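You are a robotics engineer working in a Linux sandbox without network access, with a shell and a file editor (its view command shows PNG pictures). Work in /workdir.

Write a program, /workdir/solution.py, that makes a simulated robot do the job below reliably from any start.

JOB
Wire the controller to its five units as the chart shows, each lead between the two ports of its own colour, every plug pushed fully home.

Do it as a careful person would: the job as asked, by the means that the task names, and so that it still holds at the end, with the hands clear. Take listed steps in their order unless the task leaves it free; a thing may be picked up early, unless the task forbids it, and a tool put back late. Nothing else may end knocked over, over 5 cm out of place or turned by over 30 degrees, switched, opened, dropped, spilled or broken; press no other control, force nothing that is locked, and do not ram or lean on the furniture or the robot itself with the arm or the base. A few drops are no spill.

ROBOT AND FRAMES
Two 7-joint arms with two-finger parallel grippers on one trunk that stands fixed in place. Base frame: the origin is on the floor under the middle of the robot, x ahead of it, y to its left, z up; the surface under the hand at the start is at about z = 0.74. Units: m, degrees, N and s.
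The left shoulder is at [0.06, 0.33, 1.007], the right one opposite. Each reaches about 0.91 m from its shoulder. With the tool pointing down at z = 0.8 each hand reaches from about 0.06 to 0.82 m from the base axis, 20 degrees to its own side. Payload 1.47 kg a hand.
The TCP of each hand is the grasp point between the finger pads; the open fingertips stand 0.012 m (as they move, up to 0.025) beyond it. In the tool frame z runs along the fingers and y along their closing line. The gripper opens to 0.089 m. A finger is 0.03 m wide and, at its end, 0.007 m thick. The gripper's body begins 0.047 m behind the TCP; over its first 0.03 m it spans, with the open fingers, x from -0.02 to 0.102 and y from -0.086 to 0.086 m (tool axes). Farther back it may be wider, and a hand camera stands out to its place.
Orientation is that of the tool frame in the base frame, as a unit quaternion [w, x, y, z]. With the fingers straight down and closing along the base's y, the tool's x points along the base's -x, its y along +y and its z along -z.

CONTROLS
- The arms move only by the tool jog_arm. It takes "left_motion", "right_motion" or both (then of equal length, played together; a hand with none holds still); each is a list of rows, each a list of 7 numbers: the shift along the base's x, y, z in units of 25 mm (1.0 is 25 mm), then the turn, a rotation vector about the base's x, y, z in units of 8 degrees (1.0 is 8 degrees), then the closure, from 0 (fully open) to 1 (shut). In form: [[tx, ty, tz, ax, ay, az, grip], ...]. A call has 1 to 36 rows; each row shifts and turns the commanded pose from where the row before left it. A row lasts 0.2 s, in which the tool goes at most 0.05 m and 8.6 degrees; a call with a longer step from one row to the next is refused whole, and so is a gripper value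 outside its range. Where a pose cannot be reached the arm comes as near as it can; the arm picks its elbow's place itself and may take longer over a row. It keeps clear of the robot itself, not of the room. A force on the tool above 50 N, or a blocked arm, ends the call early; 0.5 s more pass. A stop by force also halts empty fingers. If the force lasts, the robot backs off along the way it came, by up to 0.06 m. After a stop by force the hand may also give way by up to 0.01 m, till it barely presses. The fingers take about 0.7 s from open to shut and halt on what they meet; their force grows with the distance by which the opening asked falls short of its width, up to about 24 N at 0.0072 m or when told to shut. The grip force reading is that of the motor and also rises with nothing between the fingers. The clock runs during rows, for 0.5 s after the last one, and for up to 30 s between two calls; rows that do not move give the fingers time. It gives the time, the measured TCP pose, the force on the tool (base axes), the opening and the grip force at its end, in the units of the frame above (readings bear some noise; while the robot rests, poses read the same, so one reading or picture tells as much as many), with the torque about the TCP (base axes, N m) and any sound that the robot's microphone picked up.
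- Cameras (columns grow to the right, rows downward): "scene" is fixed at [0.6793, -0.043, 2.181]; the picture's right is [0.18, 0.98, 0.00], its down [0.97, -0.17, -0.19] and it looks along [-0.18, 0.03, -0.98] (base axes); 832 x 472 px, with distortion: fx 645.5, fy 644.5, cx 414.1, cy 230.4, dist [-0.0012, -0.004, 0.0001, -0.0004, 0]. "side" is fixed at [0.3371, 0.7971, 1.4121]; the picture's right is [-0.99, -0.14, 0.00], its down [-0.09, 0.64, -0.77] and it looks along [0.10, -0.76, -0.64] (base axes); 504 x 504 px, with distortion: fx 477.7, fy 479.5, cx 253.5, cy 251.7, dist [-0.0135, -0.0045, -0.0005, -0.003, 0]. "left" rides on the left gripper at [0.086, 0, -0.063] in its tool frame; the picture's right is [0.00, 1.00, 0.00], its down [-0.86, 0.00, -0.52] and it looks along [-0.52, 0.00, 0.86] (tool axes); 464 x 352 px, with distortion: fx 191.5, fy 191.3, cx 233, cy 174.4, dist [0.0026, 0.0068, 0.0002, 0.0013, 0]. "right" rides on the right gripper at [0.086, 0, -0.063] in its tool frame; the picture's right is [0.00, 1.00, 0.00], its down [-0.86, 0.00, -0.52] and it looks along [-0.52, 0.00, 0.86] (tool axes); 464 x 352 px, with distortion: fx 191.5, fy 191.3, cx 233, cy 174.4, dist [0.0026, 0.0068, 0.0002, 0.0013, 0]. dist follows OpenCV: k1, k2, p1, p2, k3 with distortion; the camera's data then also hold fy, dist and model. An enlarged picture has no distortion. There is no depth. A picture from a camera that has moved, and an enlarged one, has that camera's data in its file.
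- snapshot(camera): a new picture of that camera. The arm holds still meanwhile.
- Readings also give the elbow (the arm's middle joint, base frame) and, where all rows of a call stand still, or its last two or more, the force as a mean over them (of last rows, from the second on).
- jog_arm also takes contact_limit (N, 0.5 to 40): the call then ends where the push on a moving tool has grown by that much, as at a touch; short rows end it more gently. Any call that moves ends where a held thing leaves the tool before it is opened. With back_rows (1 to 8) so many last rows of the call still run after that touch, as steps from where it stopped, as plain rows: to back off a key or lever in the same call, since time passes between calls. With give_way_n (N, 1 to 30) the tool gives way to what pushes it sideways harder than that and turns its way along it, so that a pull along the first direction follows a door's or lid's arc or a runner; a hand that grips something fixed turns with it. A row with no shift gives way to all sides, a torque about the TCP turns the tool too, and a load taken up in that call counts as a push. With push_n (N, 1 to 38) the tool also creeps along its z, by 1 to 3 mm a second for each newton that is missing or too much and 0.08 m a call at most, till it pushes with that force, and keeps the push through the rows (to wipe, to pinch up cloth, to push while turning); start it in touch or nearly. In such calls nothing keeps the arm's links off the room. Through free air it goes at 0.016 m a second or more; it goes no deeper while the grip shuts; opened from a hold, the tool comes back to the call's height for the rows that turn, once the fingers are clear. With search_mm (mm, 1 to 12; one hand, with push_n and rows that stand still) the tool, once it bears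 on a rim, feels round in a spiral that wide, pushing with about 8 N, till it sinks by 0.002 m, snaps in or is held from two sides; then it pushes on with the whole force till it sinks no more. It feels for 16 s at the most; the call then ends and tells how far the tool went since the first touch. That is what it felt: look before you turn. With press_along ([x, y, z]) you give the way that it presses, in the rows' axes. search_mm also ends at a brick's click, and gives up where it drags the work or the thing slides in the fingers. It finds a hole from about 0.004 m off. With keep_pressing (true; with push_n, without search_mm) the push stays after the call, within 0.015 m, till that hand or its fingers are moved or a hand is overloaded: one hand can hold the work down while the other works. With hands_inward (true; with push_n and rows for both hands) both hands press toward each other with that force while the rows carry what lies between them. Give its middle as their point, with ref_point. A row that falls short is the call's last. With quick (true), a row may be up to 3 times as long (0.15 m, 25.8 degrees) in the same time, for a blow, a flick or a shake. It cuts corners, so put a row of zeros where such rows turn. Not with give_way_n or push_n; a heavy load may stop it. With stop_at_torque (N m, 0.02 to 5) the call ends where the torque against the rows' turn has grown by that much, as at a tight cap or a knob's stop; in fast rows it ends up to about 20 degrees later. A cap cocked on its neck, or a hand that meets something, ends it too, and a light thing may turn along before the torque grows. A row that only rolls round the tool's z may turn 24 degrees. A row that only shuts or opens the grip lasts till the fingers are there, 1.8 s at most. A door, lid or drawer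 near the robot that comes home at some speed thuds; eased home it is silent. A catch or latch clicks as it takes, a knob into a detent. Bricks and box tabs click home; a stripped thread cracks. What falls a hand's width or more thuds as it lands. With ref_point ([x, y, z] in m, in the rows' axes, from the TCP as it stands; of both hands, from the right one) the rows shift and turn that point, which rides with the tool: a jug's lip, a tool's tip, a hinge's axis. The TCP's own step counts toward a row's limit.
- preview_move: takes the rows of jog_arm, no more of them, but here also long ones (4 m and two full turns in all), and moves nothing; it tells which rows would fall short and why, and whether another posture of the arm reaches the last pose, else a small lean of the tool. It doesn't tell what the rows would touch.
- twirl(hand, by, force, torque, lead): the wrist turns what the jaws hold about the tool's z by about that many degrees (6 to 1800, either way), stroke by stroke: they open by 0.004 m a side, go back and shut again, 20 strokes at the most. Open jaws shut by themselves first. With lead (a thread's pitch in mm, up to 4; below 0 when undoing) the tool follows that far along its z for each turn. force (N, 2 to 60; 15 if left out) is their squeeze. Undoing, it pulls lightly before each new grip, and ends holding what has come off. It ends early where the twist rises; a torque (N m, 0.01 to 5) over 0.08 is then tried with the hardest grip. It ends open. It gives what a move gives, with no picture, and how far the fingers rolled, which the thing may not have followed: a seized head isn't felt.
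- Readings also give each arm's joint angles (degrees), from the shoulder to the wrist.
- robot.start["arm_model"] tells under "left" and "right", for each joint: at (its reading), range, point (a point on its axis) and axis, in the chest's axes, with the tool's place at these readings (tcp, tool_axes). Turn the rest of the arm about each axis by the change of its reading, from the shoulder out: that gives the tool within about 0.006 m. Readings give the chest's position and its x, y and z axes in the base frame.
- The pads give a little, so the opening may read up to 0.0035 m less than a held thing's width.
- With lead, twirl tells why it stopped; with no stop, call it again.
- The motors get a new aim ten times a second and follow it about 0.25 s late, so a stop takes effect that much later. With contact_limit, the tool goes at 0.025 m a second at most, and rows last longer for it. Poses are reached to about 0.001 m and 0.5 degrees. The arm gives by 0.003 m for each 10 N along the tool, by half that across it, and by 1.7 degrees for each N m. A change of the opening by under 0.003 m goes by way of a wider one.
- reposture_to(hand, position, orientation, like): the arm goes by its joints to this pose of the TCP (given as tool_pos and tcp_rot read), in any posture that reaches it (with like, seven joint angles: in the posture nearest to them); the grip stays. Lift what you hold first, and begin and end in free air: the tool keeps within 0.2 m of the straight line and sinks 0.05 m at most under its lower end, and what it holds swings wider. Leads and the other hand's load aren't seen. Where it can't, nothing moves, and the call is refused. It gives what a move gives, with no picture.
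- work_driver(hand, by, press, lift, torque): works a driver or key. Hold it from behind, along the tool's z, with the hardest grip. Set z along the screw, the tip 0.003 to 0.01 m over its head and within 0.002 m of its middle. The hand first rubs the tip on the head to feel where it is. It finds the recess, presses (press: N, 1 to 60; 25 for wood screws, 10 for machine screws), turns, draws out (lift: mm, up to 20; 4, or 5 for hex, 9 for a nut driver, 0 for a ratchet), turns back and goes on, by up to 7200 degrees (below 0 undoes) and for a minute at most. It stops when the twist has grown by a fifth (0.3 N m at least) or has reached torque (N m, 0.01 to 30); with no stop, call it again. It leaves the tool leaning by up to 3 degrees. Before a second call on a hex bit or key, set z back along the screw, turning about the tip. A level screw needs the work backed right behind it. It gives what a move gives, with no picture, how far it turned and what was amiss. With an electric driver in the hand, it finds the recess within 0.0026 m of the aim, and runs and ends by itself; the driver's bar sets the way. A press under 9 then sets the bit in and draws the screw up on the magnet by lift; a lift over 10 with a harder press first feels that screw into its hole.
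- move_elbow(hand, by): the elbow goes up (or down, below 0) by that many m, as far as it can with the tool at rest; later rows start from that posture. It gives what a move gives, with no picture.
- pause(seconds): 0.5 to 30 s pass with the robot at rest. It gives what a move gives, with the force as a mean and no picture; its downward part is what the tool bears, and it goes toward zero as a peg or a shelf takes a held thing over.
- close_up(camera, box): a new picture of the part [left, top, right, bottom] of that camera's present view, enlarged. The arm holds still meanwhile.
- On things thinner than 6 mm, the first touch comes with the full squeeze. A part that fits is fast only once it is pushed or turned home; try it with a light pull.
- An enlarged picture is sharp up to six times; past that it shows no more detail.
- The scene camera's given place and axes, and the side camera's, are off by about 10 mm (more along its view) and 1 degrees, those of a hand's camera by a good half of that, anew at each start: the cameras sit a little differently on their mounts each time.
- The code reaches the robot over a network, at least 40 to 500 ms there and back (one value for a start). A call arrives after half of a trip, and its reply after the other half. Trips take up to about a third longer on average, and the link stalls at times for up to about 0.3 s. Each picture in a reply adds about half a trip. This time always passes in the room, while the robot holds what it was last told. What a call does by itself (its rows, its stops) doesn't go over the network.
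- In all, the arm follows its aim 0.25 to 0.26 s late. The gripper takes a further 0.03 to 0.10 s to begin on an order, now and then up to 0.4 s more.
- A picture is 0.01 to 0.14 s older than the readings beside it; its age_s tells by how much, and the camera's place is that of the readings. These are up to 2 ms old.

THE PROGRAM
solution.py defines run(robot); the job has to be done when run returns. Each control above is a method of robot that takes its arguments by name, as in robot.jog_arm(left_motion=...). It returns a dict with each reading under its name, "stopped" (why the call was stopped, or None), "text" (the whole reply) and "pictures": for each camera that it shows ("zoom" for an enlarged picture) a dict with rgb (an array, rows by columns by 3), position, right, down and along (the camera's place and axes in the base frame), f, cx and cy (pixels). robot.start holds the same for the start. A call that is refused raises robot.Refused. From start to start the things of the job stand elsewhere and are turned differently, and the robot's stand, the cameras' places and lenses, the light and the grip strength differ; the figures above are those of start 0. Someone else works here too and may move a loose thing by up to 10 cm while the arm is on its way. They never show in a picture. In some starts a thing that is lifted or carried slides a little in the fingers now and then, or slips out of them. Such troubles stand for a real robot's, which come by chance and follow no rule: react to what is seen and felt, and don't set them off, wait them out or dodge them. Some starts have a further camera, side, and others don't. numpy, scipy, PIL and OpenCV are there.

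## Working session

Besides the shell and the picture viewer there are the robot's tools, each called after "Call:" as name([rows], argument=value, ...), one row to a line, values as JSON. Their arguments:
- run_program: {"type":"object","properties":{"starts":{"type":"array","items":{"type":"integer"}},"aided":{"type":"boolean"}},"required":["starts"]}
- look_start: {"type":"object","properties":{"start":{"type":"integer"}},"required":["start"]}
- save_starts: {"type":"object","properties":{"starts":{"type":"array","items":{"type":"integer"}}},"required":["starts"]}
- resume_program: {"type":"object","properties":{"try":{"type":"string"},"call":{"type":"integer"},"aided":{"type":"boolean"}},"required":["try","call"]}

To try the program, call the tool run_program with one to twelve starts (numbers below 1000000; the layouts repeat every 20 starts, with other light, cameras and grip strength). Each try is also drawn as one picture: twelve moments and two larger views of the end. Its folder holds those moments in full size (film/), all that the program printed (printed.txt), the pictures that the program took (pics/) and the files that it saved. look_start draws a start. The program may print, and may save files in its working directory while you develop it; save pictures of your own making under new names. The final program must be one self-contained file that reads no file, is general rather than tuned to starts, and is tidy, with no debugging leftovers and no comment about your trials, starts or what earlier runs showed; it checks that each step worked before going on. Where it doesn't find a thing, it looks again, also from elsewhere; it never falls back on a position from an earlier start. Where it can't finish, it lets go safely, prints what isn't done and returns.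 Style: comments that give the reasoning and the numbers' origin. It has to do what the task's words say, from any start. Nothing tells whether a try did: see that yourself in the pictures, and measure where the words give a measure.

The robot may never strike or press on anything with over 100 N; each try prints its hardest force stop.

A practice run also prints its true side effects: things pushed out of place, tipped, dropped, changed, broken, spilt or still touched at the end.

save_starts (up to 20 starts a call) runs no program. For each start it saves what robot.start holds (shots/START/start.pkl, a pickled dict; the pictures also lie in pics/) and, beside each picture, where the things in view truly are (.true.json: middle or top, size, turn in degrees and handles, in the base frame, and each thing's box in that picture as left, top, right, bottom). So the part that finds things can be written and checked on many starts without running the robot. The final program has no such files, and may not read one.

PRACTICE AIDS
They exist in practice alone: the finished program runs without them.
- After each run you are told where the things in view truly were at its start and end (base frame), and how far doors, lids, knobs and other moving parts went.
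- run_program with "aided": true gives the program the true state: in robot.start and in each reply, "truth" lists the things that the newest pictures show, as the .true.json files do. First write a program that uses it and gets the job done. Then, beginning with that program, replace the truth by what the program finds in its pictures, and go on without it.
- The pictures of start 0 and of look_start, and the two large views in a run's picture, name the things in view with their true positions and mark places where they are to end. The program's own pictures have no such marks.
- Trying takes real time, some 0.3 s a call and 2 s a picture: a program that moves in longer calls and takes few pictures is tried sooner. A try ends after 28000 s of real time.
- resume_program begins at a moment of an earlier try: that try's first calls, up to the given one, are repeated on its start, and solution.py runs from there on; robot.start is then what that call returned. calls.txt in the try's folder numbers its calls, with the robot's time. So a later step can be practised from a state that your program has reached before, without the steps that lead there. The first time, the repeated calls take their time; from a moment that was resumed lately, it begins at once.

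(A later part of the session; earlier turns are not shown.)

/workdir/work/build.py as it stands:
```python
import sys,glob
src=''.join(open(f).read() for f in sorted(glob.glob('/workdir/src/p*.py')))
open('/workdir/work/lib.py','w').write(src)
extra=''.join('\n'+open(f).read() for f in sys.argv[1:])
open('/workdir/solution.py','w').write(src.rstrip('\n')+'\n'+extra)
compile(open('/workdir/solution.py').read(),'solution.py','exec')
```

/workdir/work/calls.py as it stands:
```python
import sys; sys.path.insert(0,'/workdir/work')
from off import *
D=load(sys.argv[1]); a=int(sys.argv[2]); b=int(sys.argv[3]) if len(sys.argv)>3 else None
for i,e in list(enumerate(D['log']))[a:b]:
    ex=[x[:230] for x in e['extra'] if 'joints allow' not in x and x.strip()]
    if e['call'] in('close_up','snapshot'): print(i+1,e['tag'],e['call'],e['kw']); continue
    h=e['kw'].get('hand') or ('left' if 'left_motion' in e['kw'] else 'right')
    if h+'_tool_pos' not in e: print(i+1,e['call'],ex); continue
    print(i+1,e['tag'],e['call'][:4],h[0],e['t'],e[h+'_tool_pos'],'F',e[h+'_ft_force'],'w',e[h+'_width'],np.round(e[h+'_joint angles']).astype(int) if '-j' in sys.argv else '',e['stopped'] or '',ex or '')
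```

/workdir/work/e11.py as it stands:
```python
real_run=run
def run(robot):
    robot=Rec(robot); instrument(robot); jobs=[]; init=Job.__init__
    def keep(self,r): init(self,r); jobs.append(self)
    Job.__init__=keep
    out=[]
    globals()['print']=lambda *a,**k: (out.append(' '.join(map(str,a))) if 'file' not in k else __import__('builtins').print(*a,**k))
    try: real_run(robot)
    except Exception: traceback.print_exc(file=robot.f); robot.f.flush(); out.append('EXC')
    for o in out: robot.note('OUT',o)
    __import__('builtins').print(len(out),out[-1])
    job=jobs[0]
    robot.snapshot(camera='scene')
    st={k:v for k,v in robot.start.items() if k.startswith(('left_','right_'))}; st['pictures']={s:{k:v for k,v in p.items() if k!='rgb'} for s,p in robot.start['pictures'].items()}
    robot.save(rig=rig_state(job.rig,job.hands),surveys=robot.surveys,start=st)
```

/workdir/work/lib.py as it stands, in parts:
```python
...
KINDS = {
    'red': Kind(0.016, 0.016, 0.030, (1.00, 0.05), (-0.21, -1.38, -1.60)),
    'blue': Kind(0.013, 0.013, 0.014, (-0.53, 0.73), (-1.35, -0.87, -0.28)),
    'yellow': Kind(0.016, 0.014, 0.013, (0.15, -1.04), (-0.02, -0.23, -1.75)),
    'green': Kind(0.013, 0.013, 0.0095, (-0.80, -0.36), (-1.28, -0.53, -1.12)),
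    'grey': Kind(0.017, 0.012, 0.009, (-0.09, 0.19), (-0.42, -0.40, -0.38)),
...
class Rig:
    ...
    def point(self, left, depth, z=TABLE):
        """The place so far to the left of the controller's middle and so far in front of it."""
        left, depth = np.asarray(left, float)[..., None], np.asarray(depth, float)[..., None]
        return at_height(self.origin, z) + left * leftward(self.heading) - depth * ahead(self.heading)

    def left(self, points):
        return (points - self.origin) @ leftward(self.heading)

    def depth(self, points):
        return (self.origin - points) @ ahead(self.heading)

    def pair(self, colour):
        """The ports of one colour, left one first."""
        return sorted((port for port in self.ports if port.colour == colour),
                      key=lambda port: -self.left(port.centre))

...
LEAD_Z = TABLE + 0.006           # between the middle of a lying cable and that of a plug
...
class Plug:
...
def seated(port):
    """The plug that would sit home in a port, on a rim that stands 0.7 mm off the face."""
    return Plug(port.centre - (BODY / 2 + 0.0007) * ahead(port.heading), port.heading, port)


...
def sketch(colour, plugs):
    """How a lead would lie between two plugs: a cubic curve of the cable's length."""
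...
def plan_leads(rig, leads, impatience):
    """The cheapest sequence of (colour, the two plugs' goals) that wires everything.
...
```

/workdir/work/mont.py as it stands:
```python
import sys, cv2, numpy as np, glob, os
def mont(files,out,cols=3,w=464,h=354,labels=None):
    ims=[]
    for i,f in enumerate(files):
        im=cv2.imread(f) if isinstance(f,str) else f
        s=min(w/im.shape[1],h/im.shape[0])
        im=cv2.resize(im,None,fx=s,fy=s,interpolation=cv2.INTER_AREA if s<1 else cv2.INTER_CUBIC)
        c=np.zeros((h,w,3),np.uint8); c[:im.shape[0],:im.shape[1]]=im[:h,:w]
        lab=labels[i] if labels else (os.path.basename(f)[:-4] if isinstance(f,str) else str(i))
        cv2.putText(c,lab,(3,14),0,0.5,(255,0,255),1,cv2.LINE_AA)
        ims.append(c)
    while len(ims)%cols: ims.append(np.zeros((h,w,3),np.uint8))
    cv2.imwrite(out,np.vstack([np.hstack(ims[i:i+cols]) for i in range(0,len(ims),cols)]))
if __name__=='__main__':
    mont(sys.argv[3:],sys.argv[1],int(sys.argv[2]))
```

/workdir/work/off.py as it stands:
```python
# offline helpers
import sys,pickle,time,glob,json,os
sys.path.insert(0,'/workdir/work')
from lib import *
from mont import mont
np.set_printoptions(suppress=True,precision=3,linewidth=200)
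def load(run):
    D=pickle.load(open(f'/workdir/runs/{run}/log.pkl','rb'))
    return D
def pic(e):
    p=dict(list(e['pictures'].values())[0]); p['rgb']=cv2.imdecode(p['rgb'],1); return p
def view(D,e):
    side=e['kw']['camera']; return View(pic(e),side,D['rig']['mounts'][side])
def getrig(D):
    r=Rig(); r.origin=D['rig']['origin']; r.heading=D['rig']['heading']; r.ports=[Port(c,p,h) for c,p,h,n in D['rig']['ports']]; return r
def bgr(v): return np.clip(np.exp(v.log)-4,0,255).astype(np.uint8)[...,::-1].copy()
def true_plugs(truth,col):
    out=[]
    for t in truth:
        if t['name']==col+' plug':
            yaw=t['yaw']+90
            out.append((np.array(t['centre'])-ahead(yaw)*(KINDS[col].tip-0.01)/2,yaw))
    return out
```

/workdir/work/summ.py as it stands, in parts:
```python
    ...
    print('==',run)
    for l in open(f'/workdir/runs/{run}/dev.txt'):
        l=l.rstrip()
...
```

View /workdir/work/m.png

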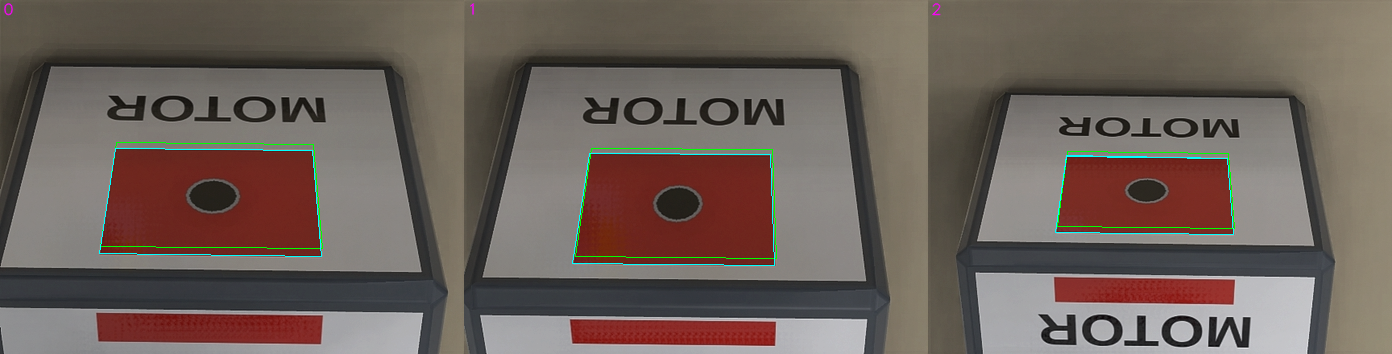

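Call:
run_program(starts=[21,23,24,29,30,33,34,35,36,37,38,40], aided=true)

```text
start 21: the simulator could not run this start; take another

start 23: the simulator could not run this start; take another

start 24: the simulator could not run this start; take another

start 29: the simulator could not run this start; take another

start 30: the program ran to its end; ended at 1370 s after 564 calls; force stops 0; side effects: none; picture: runs/015_start30/film.png
truly, at the start (base frame, m): red lead middle [0.396, 0.001, 0.743]; red plug middle [0.534, 0.052, 0.748], turned -91.0 degrees; red plug middle [0.53, -0.052, 0.748], turned -90.0 degrees; blue lead middle [0.295, -0.059, 0.742]; blue plug middle [0.435, -0.075, 0.747], turned -117.0 degrees; blue plug middle [0.381, -0.166, 0.746], turned -121.0 degrees; yellow lead middle [0.327, 0.259, 0.743]; yellow plug middle [0.458, 0.302, 0.747], turned -94.0 degrees; yellow plug middle [0.45, 0.198, 0.747], turned -94.0 degrees; green lead middle [0.396, -0.327, 0.743]; green plug middle [0.522, -0.275, 0.746], turned -90.0 degrees; green plug middle [0.522, -0.379, 0.746], turned -90.0 degrees; grey lead middle [0.405, 0.014, 0.743]; grey plug middle [0.503, 0.091, 0.746], turned -79.0 degrees; grey plug middle [0.553, -0.005, 0.746], turned -82.0 degrees
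truly, at the end (base frame, m): red lead middle [0.482, 0.152, 0.759]; red plug middle [0.606, 0.265, 0.782], turned -90.0 degrees; red plug middle [0.606, 0.036, 0.782], turned -90.0 degrees; blue lead middle [0.475, 0.069, 0.761]; blue plug middle [0.598, 0.155, 0.782], turned -89.0 degrees; blue plug middle [0.598, -0.012, 0.782], turned -90.0 degrees; yellow lead middle [0.48, -0.166, 0.761]; yellow plug middle [0.598, -0.06, 0.782], turned -90.0 degrees; yellow plug middle [0.598, -0.275, 0.783], turned -90.0 degrees; green lead middle [0.486, -0.234, 0.76]; green plug middle [0.596, -0.108, 0.782], turned -90.0 degrees; green plug middle [0.596, -0.36, 0.782], turned -90.0 degrees; grey lead middle [0.493, -0.3, 0.763]; grey plug middle [0.596, -0.156, 0.782], turned -89.0 degrees; grey plug middle [0.596, -0.445, 0.782], turned -90.0 degrees
1 All five leads are plugged in.

start 33: the simulator could not run this start; take another

start 34: the program ran to its end; ended at 1603 s after 677 calls; force stops 0; side effects: none; picture: runs/015_start34/film.png
truly, at the start (base frame, m): red lead middle [0.304, 0.157, 0.745]; red plug middle [0.413, 0.257, 0.748], turned -73.0 degrees; red plug middle [0.445, 0.162, 0.748], turned -64.0 degrees; blue lead middle [0.344, -0.194, 0.743]; blue plug middle [0.447, -0.102, 0.746], turned -70.0 degrees; blue plug middle [0.483, -0.199, 0.746], turned -69.0 degrees; yellow lead middle [0.323, 0.261, 0.743]; yellow plug middle [0.451, 0.313, 0.747], turned -90.0 degrees; yellow plug middle [0.45, 0.208, 0.747], turned -85.0 degrees; green lead middle [0.309, -0.324, 0.743]; green plug middle [0.398, -0.218, 0.747], turned -63.0 degrees; green plug middle [0.445, -0.314, 0.746], turned -63.0 degrees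; grey lead middle [0.366, 0.048, 0.744]; grey plug middle [0.502, 0.063, 0.746], turned -104.0 degrees; grey plug middle [0.473, -0.036, 0.746], turned -107.0 degrees; wiring chart middle [0.832, 0.042, 0.873], turned -91.0 degrees
truly, at the end (base frame, m): red lead middle [0.432, 0.25, 0.759]; red plug middle [0.556, 0.365, 0.782], turned -90.0 degrees; red plug middle [0.556, 0.136, 0.782], turned -90.0 degrees; blue lead middle [0.425, 0.172, 0.76]; blue plug middle [0.548, 0.255, 0.782], turned -90.0 degrees; blue plug middle [0.548, 0.088, 0.782], turned -90.0 degrees; yellow lead middle [0.43, -0.066, 0.759]; yellow plug middle [0.548, 0.04, 0.782], turned -90.0 degrees; yellow plug middle [0.548, -0.175, 0.782], turned -90.0 degrees; green lead middle [0.435, -0.135, 0.762]; green plug middle [0.546, -0.008, 0.782], turned -90.0 degrees; green plug middle [0.546, -0.26, 0.782], turned -90.0 degrees; grey lead middle [0.444, -0.2, 0.76]; grey plug middle [0.546, -0.056, 0.782], turned -90.0 degrees; grey plug middle [0.546, -0.345, 0.782], turned -90.0 degrees
1 All five leads are plugged in.

start 35: the program ran to its end; ended at 410 s after 213 calls; force stops 0; side effects: rig grey lead is still touched; picture: runs/015_start35/film.png
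truly, at the start (base frame, m): red lead middle [0.356, 0.089, 0.743]; red plug middle [0.456, 0.195, 0.748], turned -64.0 degrees; red plug middle [0.501, 0.102, 0.748], turned -64.0 degrees; blue lead middle [0.325, -0.146, 0.743]; blue plug middle [0.458, -0.109, 0.746], turned -103.0 degrees; blue plug middle [0.447, -0.214, 0.747], turned -95.0 degrees; yellow lead middle [0.39, 0.418, 0.743]; yellow plug middle [0.526, 0.395, 0.747], turned -122.0 degrees; yellow plug middle [0.471, 0.306, 0.747], turned -122.0 degrees; green lead middle [0.426, -0.237, 0.743]; green plug middle [0.561, -0.26, 0.746], turned -122.0 degrees; green plug middle [0.506, -0.348, 0.746], turned -122.0 degrees; grey lead middle [0.429, -0.082, 0.743]; grey plug middle [0.565, -0.074, 0.746], turned -108.0 degrees; grey plug middle [0.531, -0.172, 0.746], turned -108.0 degrees
truly, at the end (base frame, m): red lead middle [0.482, 0.201, 0.759]; red plug middle [0.606, 0.315, 0.782], turned -90.0 degrees; red plug middle [0.606, 0.086, 0.782], turned -90.0 degrees; blue lead middle [0.325, -0.146, 0.743]; blue plug middle [0.458, -0.109, 0.746], turned -103.0 degrees; blue plug middle [0.447, -0.214, 0.747], turned -95.0 degrees; yellow lead middle [0.39, 0.396, 0.743]; yellow plug middle [0.518, 0.445, 0.747], turned -98.0 degrees; yellow plug middle [0.518, 0.34, 0.747], turned -91.0 degrees; green lead middle [0.426, -0.237, 0.743]; green plug middle [0.561, -0.26, 0.746], turned -122.0 degrees; green plug middle [0.506, -0.348, 0.746], turned -122.0 degrees; grey lead middle [0.229, -0.017, 0.718]; grey plug middle [0.347, 0.057, 0.746], turned -64.0 degrees; grey plug middle [0.345, -0.051, 0.746], turned -89.0 degrees
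2 Not done: the leads in blue, yellow, green, grey.

start 36: the simulator could not run this start; take another

start 37: the program ran to its end; ended at 1532 s after 627 calls; force stops 0; side effects: none; picture: runs/015_start37/film.png
truly, at the start (base frame, m): red lead middle [0.408, 0.23, 0.745]; red plug middle [0.55, 0.271, 0.748], turned -90.0 degrees; red plug middle [0.538, 0.166, 0.748], turned -96.0 degrees; blue lead middle [0.474, -0.005, 0.743]; blue plug middle [0.612, 0.005, 0.746], turned -108.0 degrees; blue plug middle [0.58, -0.094, 0.746], turned -108.0 degrees; yellow lead middle [0.394, 0.233, 0.743]; yellow plug middle [0.507, 0.309, 0.747], turned -76.0 degrees; yellow plug middle [0.531, 0.21, 0.747], turned -88.0 degrees; green lead middle [0.384, -0.293, 0.743]; green plug middle [0.516, -0.257, 0.746], turned -97.0 degrees; green plug middle [0.503, -0.36, 0.746], turned -97.0 degrees; grey lead middle [0.418, 0.097, 0.744]; grey plug middle [0.564, 0.095, 0.746], turned -112.0 degrees; grey plug middle [0.503, 0.0, 0.746], turned -109.0 degrees
truly, at the end (base frame, m): red lead middle [0.531, 0.251, 0.761]; red plug middle [0.656, 0.365, 0.782], turned -90.0 degrees; red plug middle [0.656, 0.136, 0.782], turned -90.0 degrees; blue lead middle [0.525, 0.172, 0.76]; blue plug middle [0.648, 0.255, 0.782], turned -90.0 degrees; blue plug middle [0.648, 0.088, 0.782], turned -90.0 degrees; yellow lead middle [0.53, -0.068, 0.76]; yellow plug middle [0.648, 0.04, 0.782], turned -90.0 degrees; yellow plug middle [0.648, -0.175, 0.782], turned -90.0 degrees; green lead middle [0.536, -0.134, 0.759]; green plug middle [0.646, -0.008, 0.782], turned -90.0 degrees; green plug middle [0.646, -0.26, 0.782], turned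 -90.0 degrees; grey lead middle [0.543, -0.2, 0.763]; grey plug middle [0.646, -0.056, 0.782], turned -90.0 degrees; grey plug middle [0.646, -0.345, 0.782], turned -90.0 degrees
3 All five leads are plugged in.

start 38: the program ran to its end; ended at 1182 s after 550 calls; force stops 0; side effects: none; picture: runs/015_start38/film.png
truly, at the start (base frame, m): red lead middle [0.328, 0.204, 0.743]; red plug middle [0.465, 0.256, 0.748], turned -90.0 degrees; red plug middle [0.465, 0.152, 0.748], turned -90.0 degrees; blue lead middle [0.273, -0.053, 0.743]; blue plug middle [0.393, 0.017, 0.746], turned -82.0 degrees; blue plug middle [0.408, -0.086, 0.746], turned -82.0 degrees; yellow lead middle [0.377, 0.41, 0.743]; yellow plug middle [0.512, 0.441, 0.747], turned -99.0 degrees; yellow plug middle [0.496, 0.338, 0.747], turned -99.0 degrees; green lead middle [0.36, -0.296, 0.743]; green plug middle [0.488, -0.248, 0.746], turned -92.0 degrees; green plug middle [0.484, -0.352, 0.746], turned -92.0 degrees; grey lead middle [0.358, -0.112, 0.743]; grey plug middle [0.468, -0.031, 0.746], turned -76.0 degrees; grey plug middle [0.493, -0.132, 0.746], turned -76.0 degrees
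truly, at the end (base frame, m): red lead middle [0.432, 0.25, 0.759]; red plug middle [0.556, 0.365, 0.782], turned -90.0 degrees; red plug middle [0.556, 0.136, 0.782], turned -90.0 degrees; blue lead middle [0.425, 0.171, 0.76]; blue plug middle [0.548, 0.255, 0.782], turned -90.0 degrees; blue plug middle [0.548, 0.088, 0.782], turned -90.0 degrees; yellow lead middle [0.43, -0.067, 0.759]; yellow plug middle [0.548, 0.04, 0.782], turned -90.0 degrees; yellow plug middle [0.548, -0.175, 0.782], turned -90.0 degrees; green lead middle [0.436, -0.134, 0.761]; green plug middle [0.546, -0.008, 0.782], turned -90.0 degrees; green plug middle [0.546, -0.26, 0.782], turned -90.0 degrees; grey lead middle [0.443, -0.2, 0.763]; grey plug middle [0.546, -0.056, 0.782], turned -90.0 degrees; grey plug middle [0.546, -0.345, 0.782], turned -90.0 degrees
1 All five leads are plugged in.

start 40: the program ran to its end; ended at 1326 s after 553 calls; force stops 0; side effects: none; picture: runs/015_start40/film.png
truly, at the start (base frame, m): red lead middle [0.358, 0.167, 0.743]; red plug middle [0.502, 0.189, 0.748], turned -102.0 degrees; red plug middle [0.48, 0.087, 0.748], turned -102.0 degrees; blue lead middle [0.313, -0.017, 0.742]; blue plug middle [0.451, -0.002, 0.746], turned -106.0 degrees; blue plug middle [0.423, -0.102, 0.746], turned -106.0 degrees; yellow lead middle [0.477, 0.443, 0.743]; yellow plug middle [0.611, 0.407, 0.747], turned -127.0 degrees; yellow plug middle [0.548, 0.324, 0.747], turned -127.0 degrees; green lead middle [0.382, -0.38, 0.743]; green plug middle [0.482, -0.286, 0.746], turned -69.0 degrees; green plug middle [0.519, -0.383, 0.746], turned -69.0 degrees; grey lead middle [0.427, 0.038, 0.748]; grey plug middle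 [0.564, 0.033, 0.746], turned -117.0 degrees; grey plug middle [0.517, -0.059, 0.746], turned -117.0 degrees
truly, at the end (base frame, m): red lead middle [0.482, 0.2, 0.759]; red plug middle [0.606, 0.315, 0.782], turned -90.0 degrees; red plug middle [0.606, 0.086, 0.782], turned -90.0 degrees; blue lead middle [0.475, 0.121, 0.76]; blue plug middle [0.598, 0.205, 0.782], turned -90.0 degrees; blue plug middle [0.598, 0.038, 0.782], turned -90.0 degrees; yellow lead middle [0.48, -0.117, 0.76]; yellow plug middle [0.598, -0.01, 0.782], turned -90.0 degrees; yellow plug middle [0.598, -0.225, 0.782], turned -90.0 degrees; green lead middle [0.486, -0.184, 0.761]; green plug middle [0.596, -0.058, 0.782], turned -90.0 degrees; green plug middle [0.596, -0.31, 0.782], turned -90.0 degrees; grey lead middle [0.494, -0.252, 0.765]; grey plug middle [0.596, -0.106, 0.782], turned -90.0 degrees; grey plug middle [0.596, -0.395, 0.782], turned -90.0 degrees
1 All five leads are plugged in.
```

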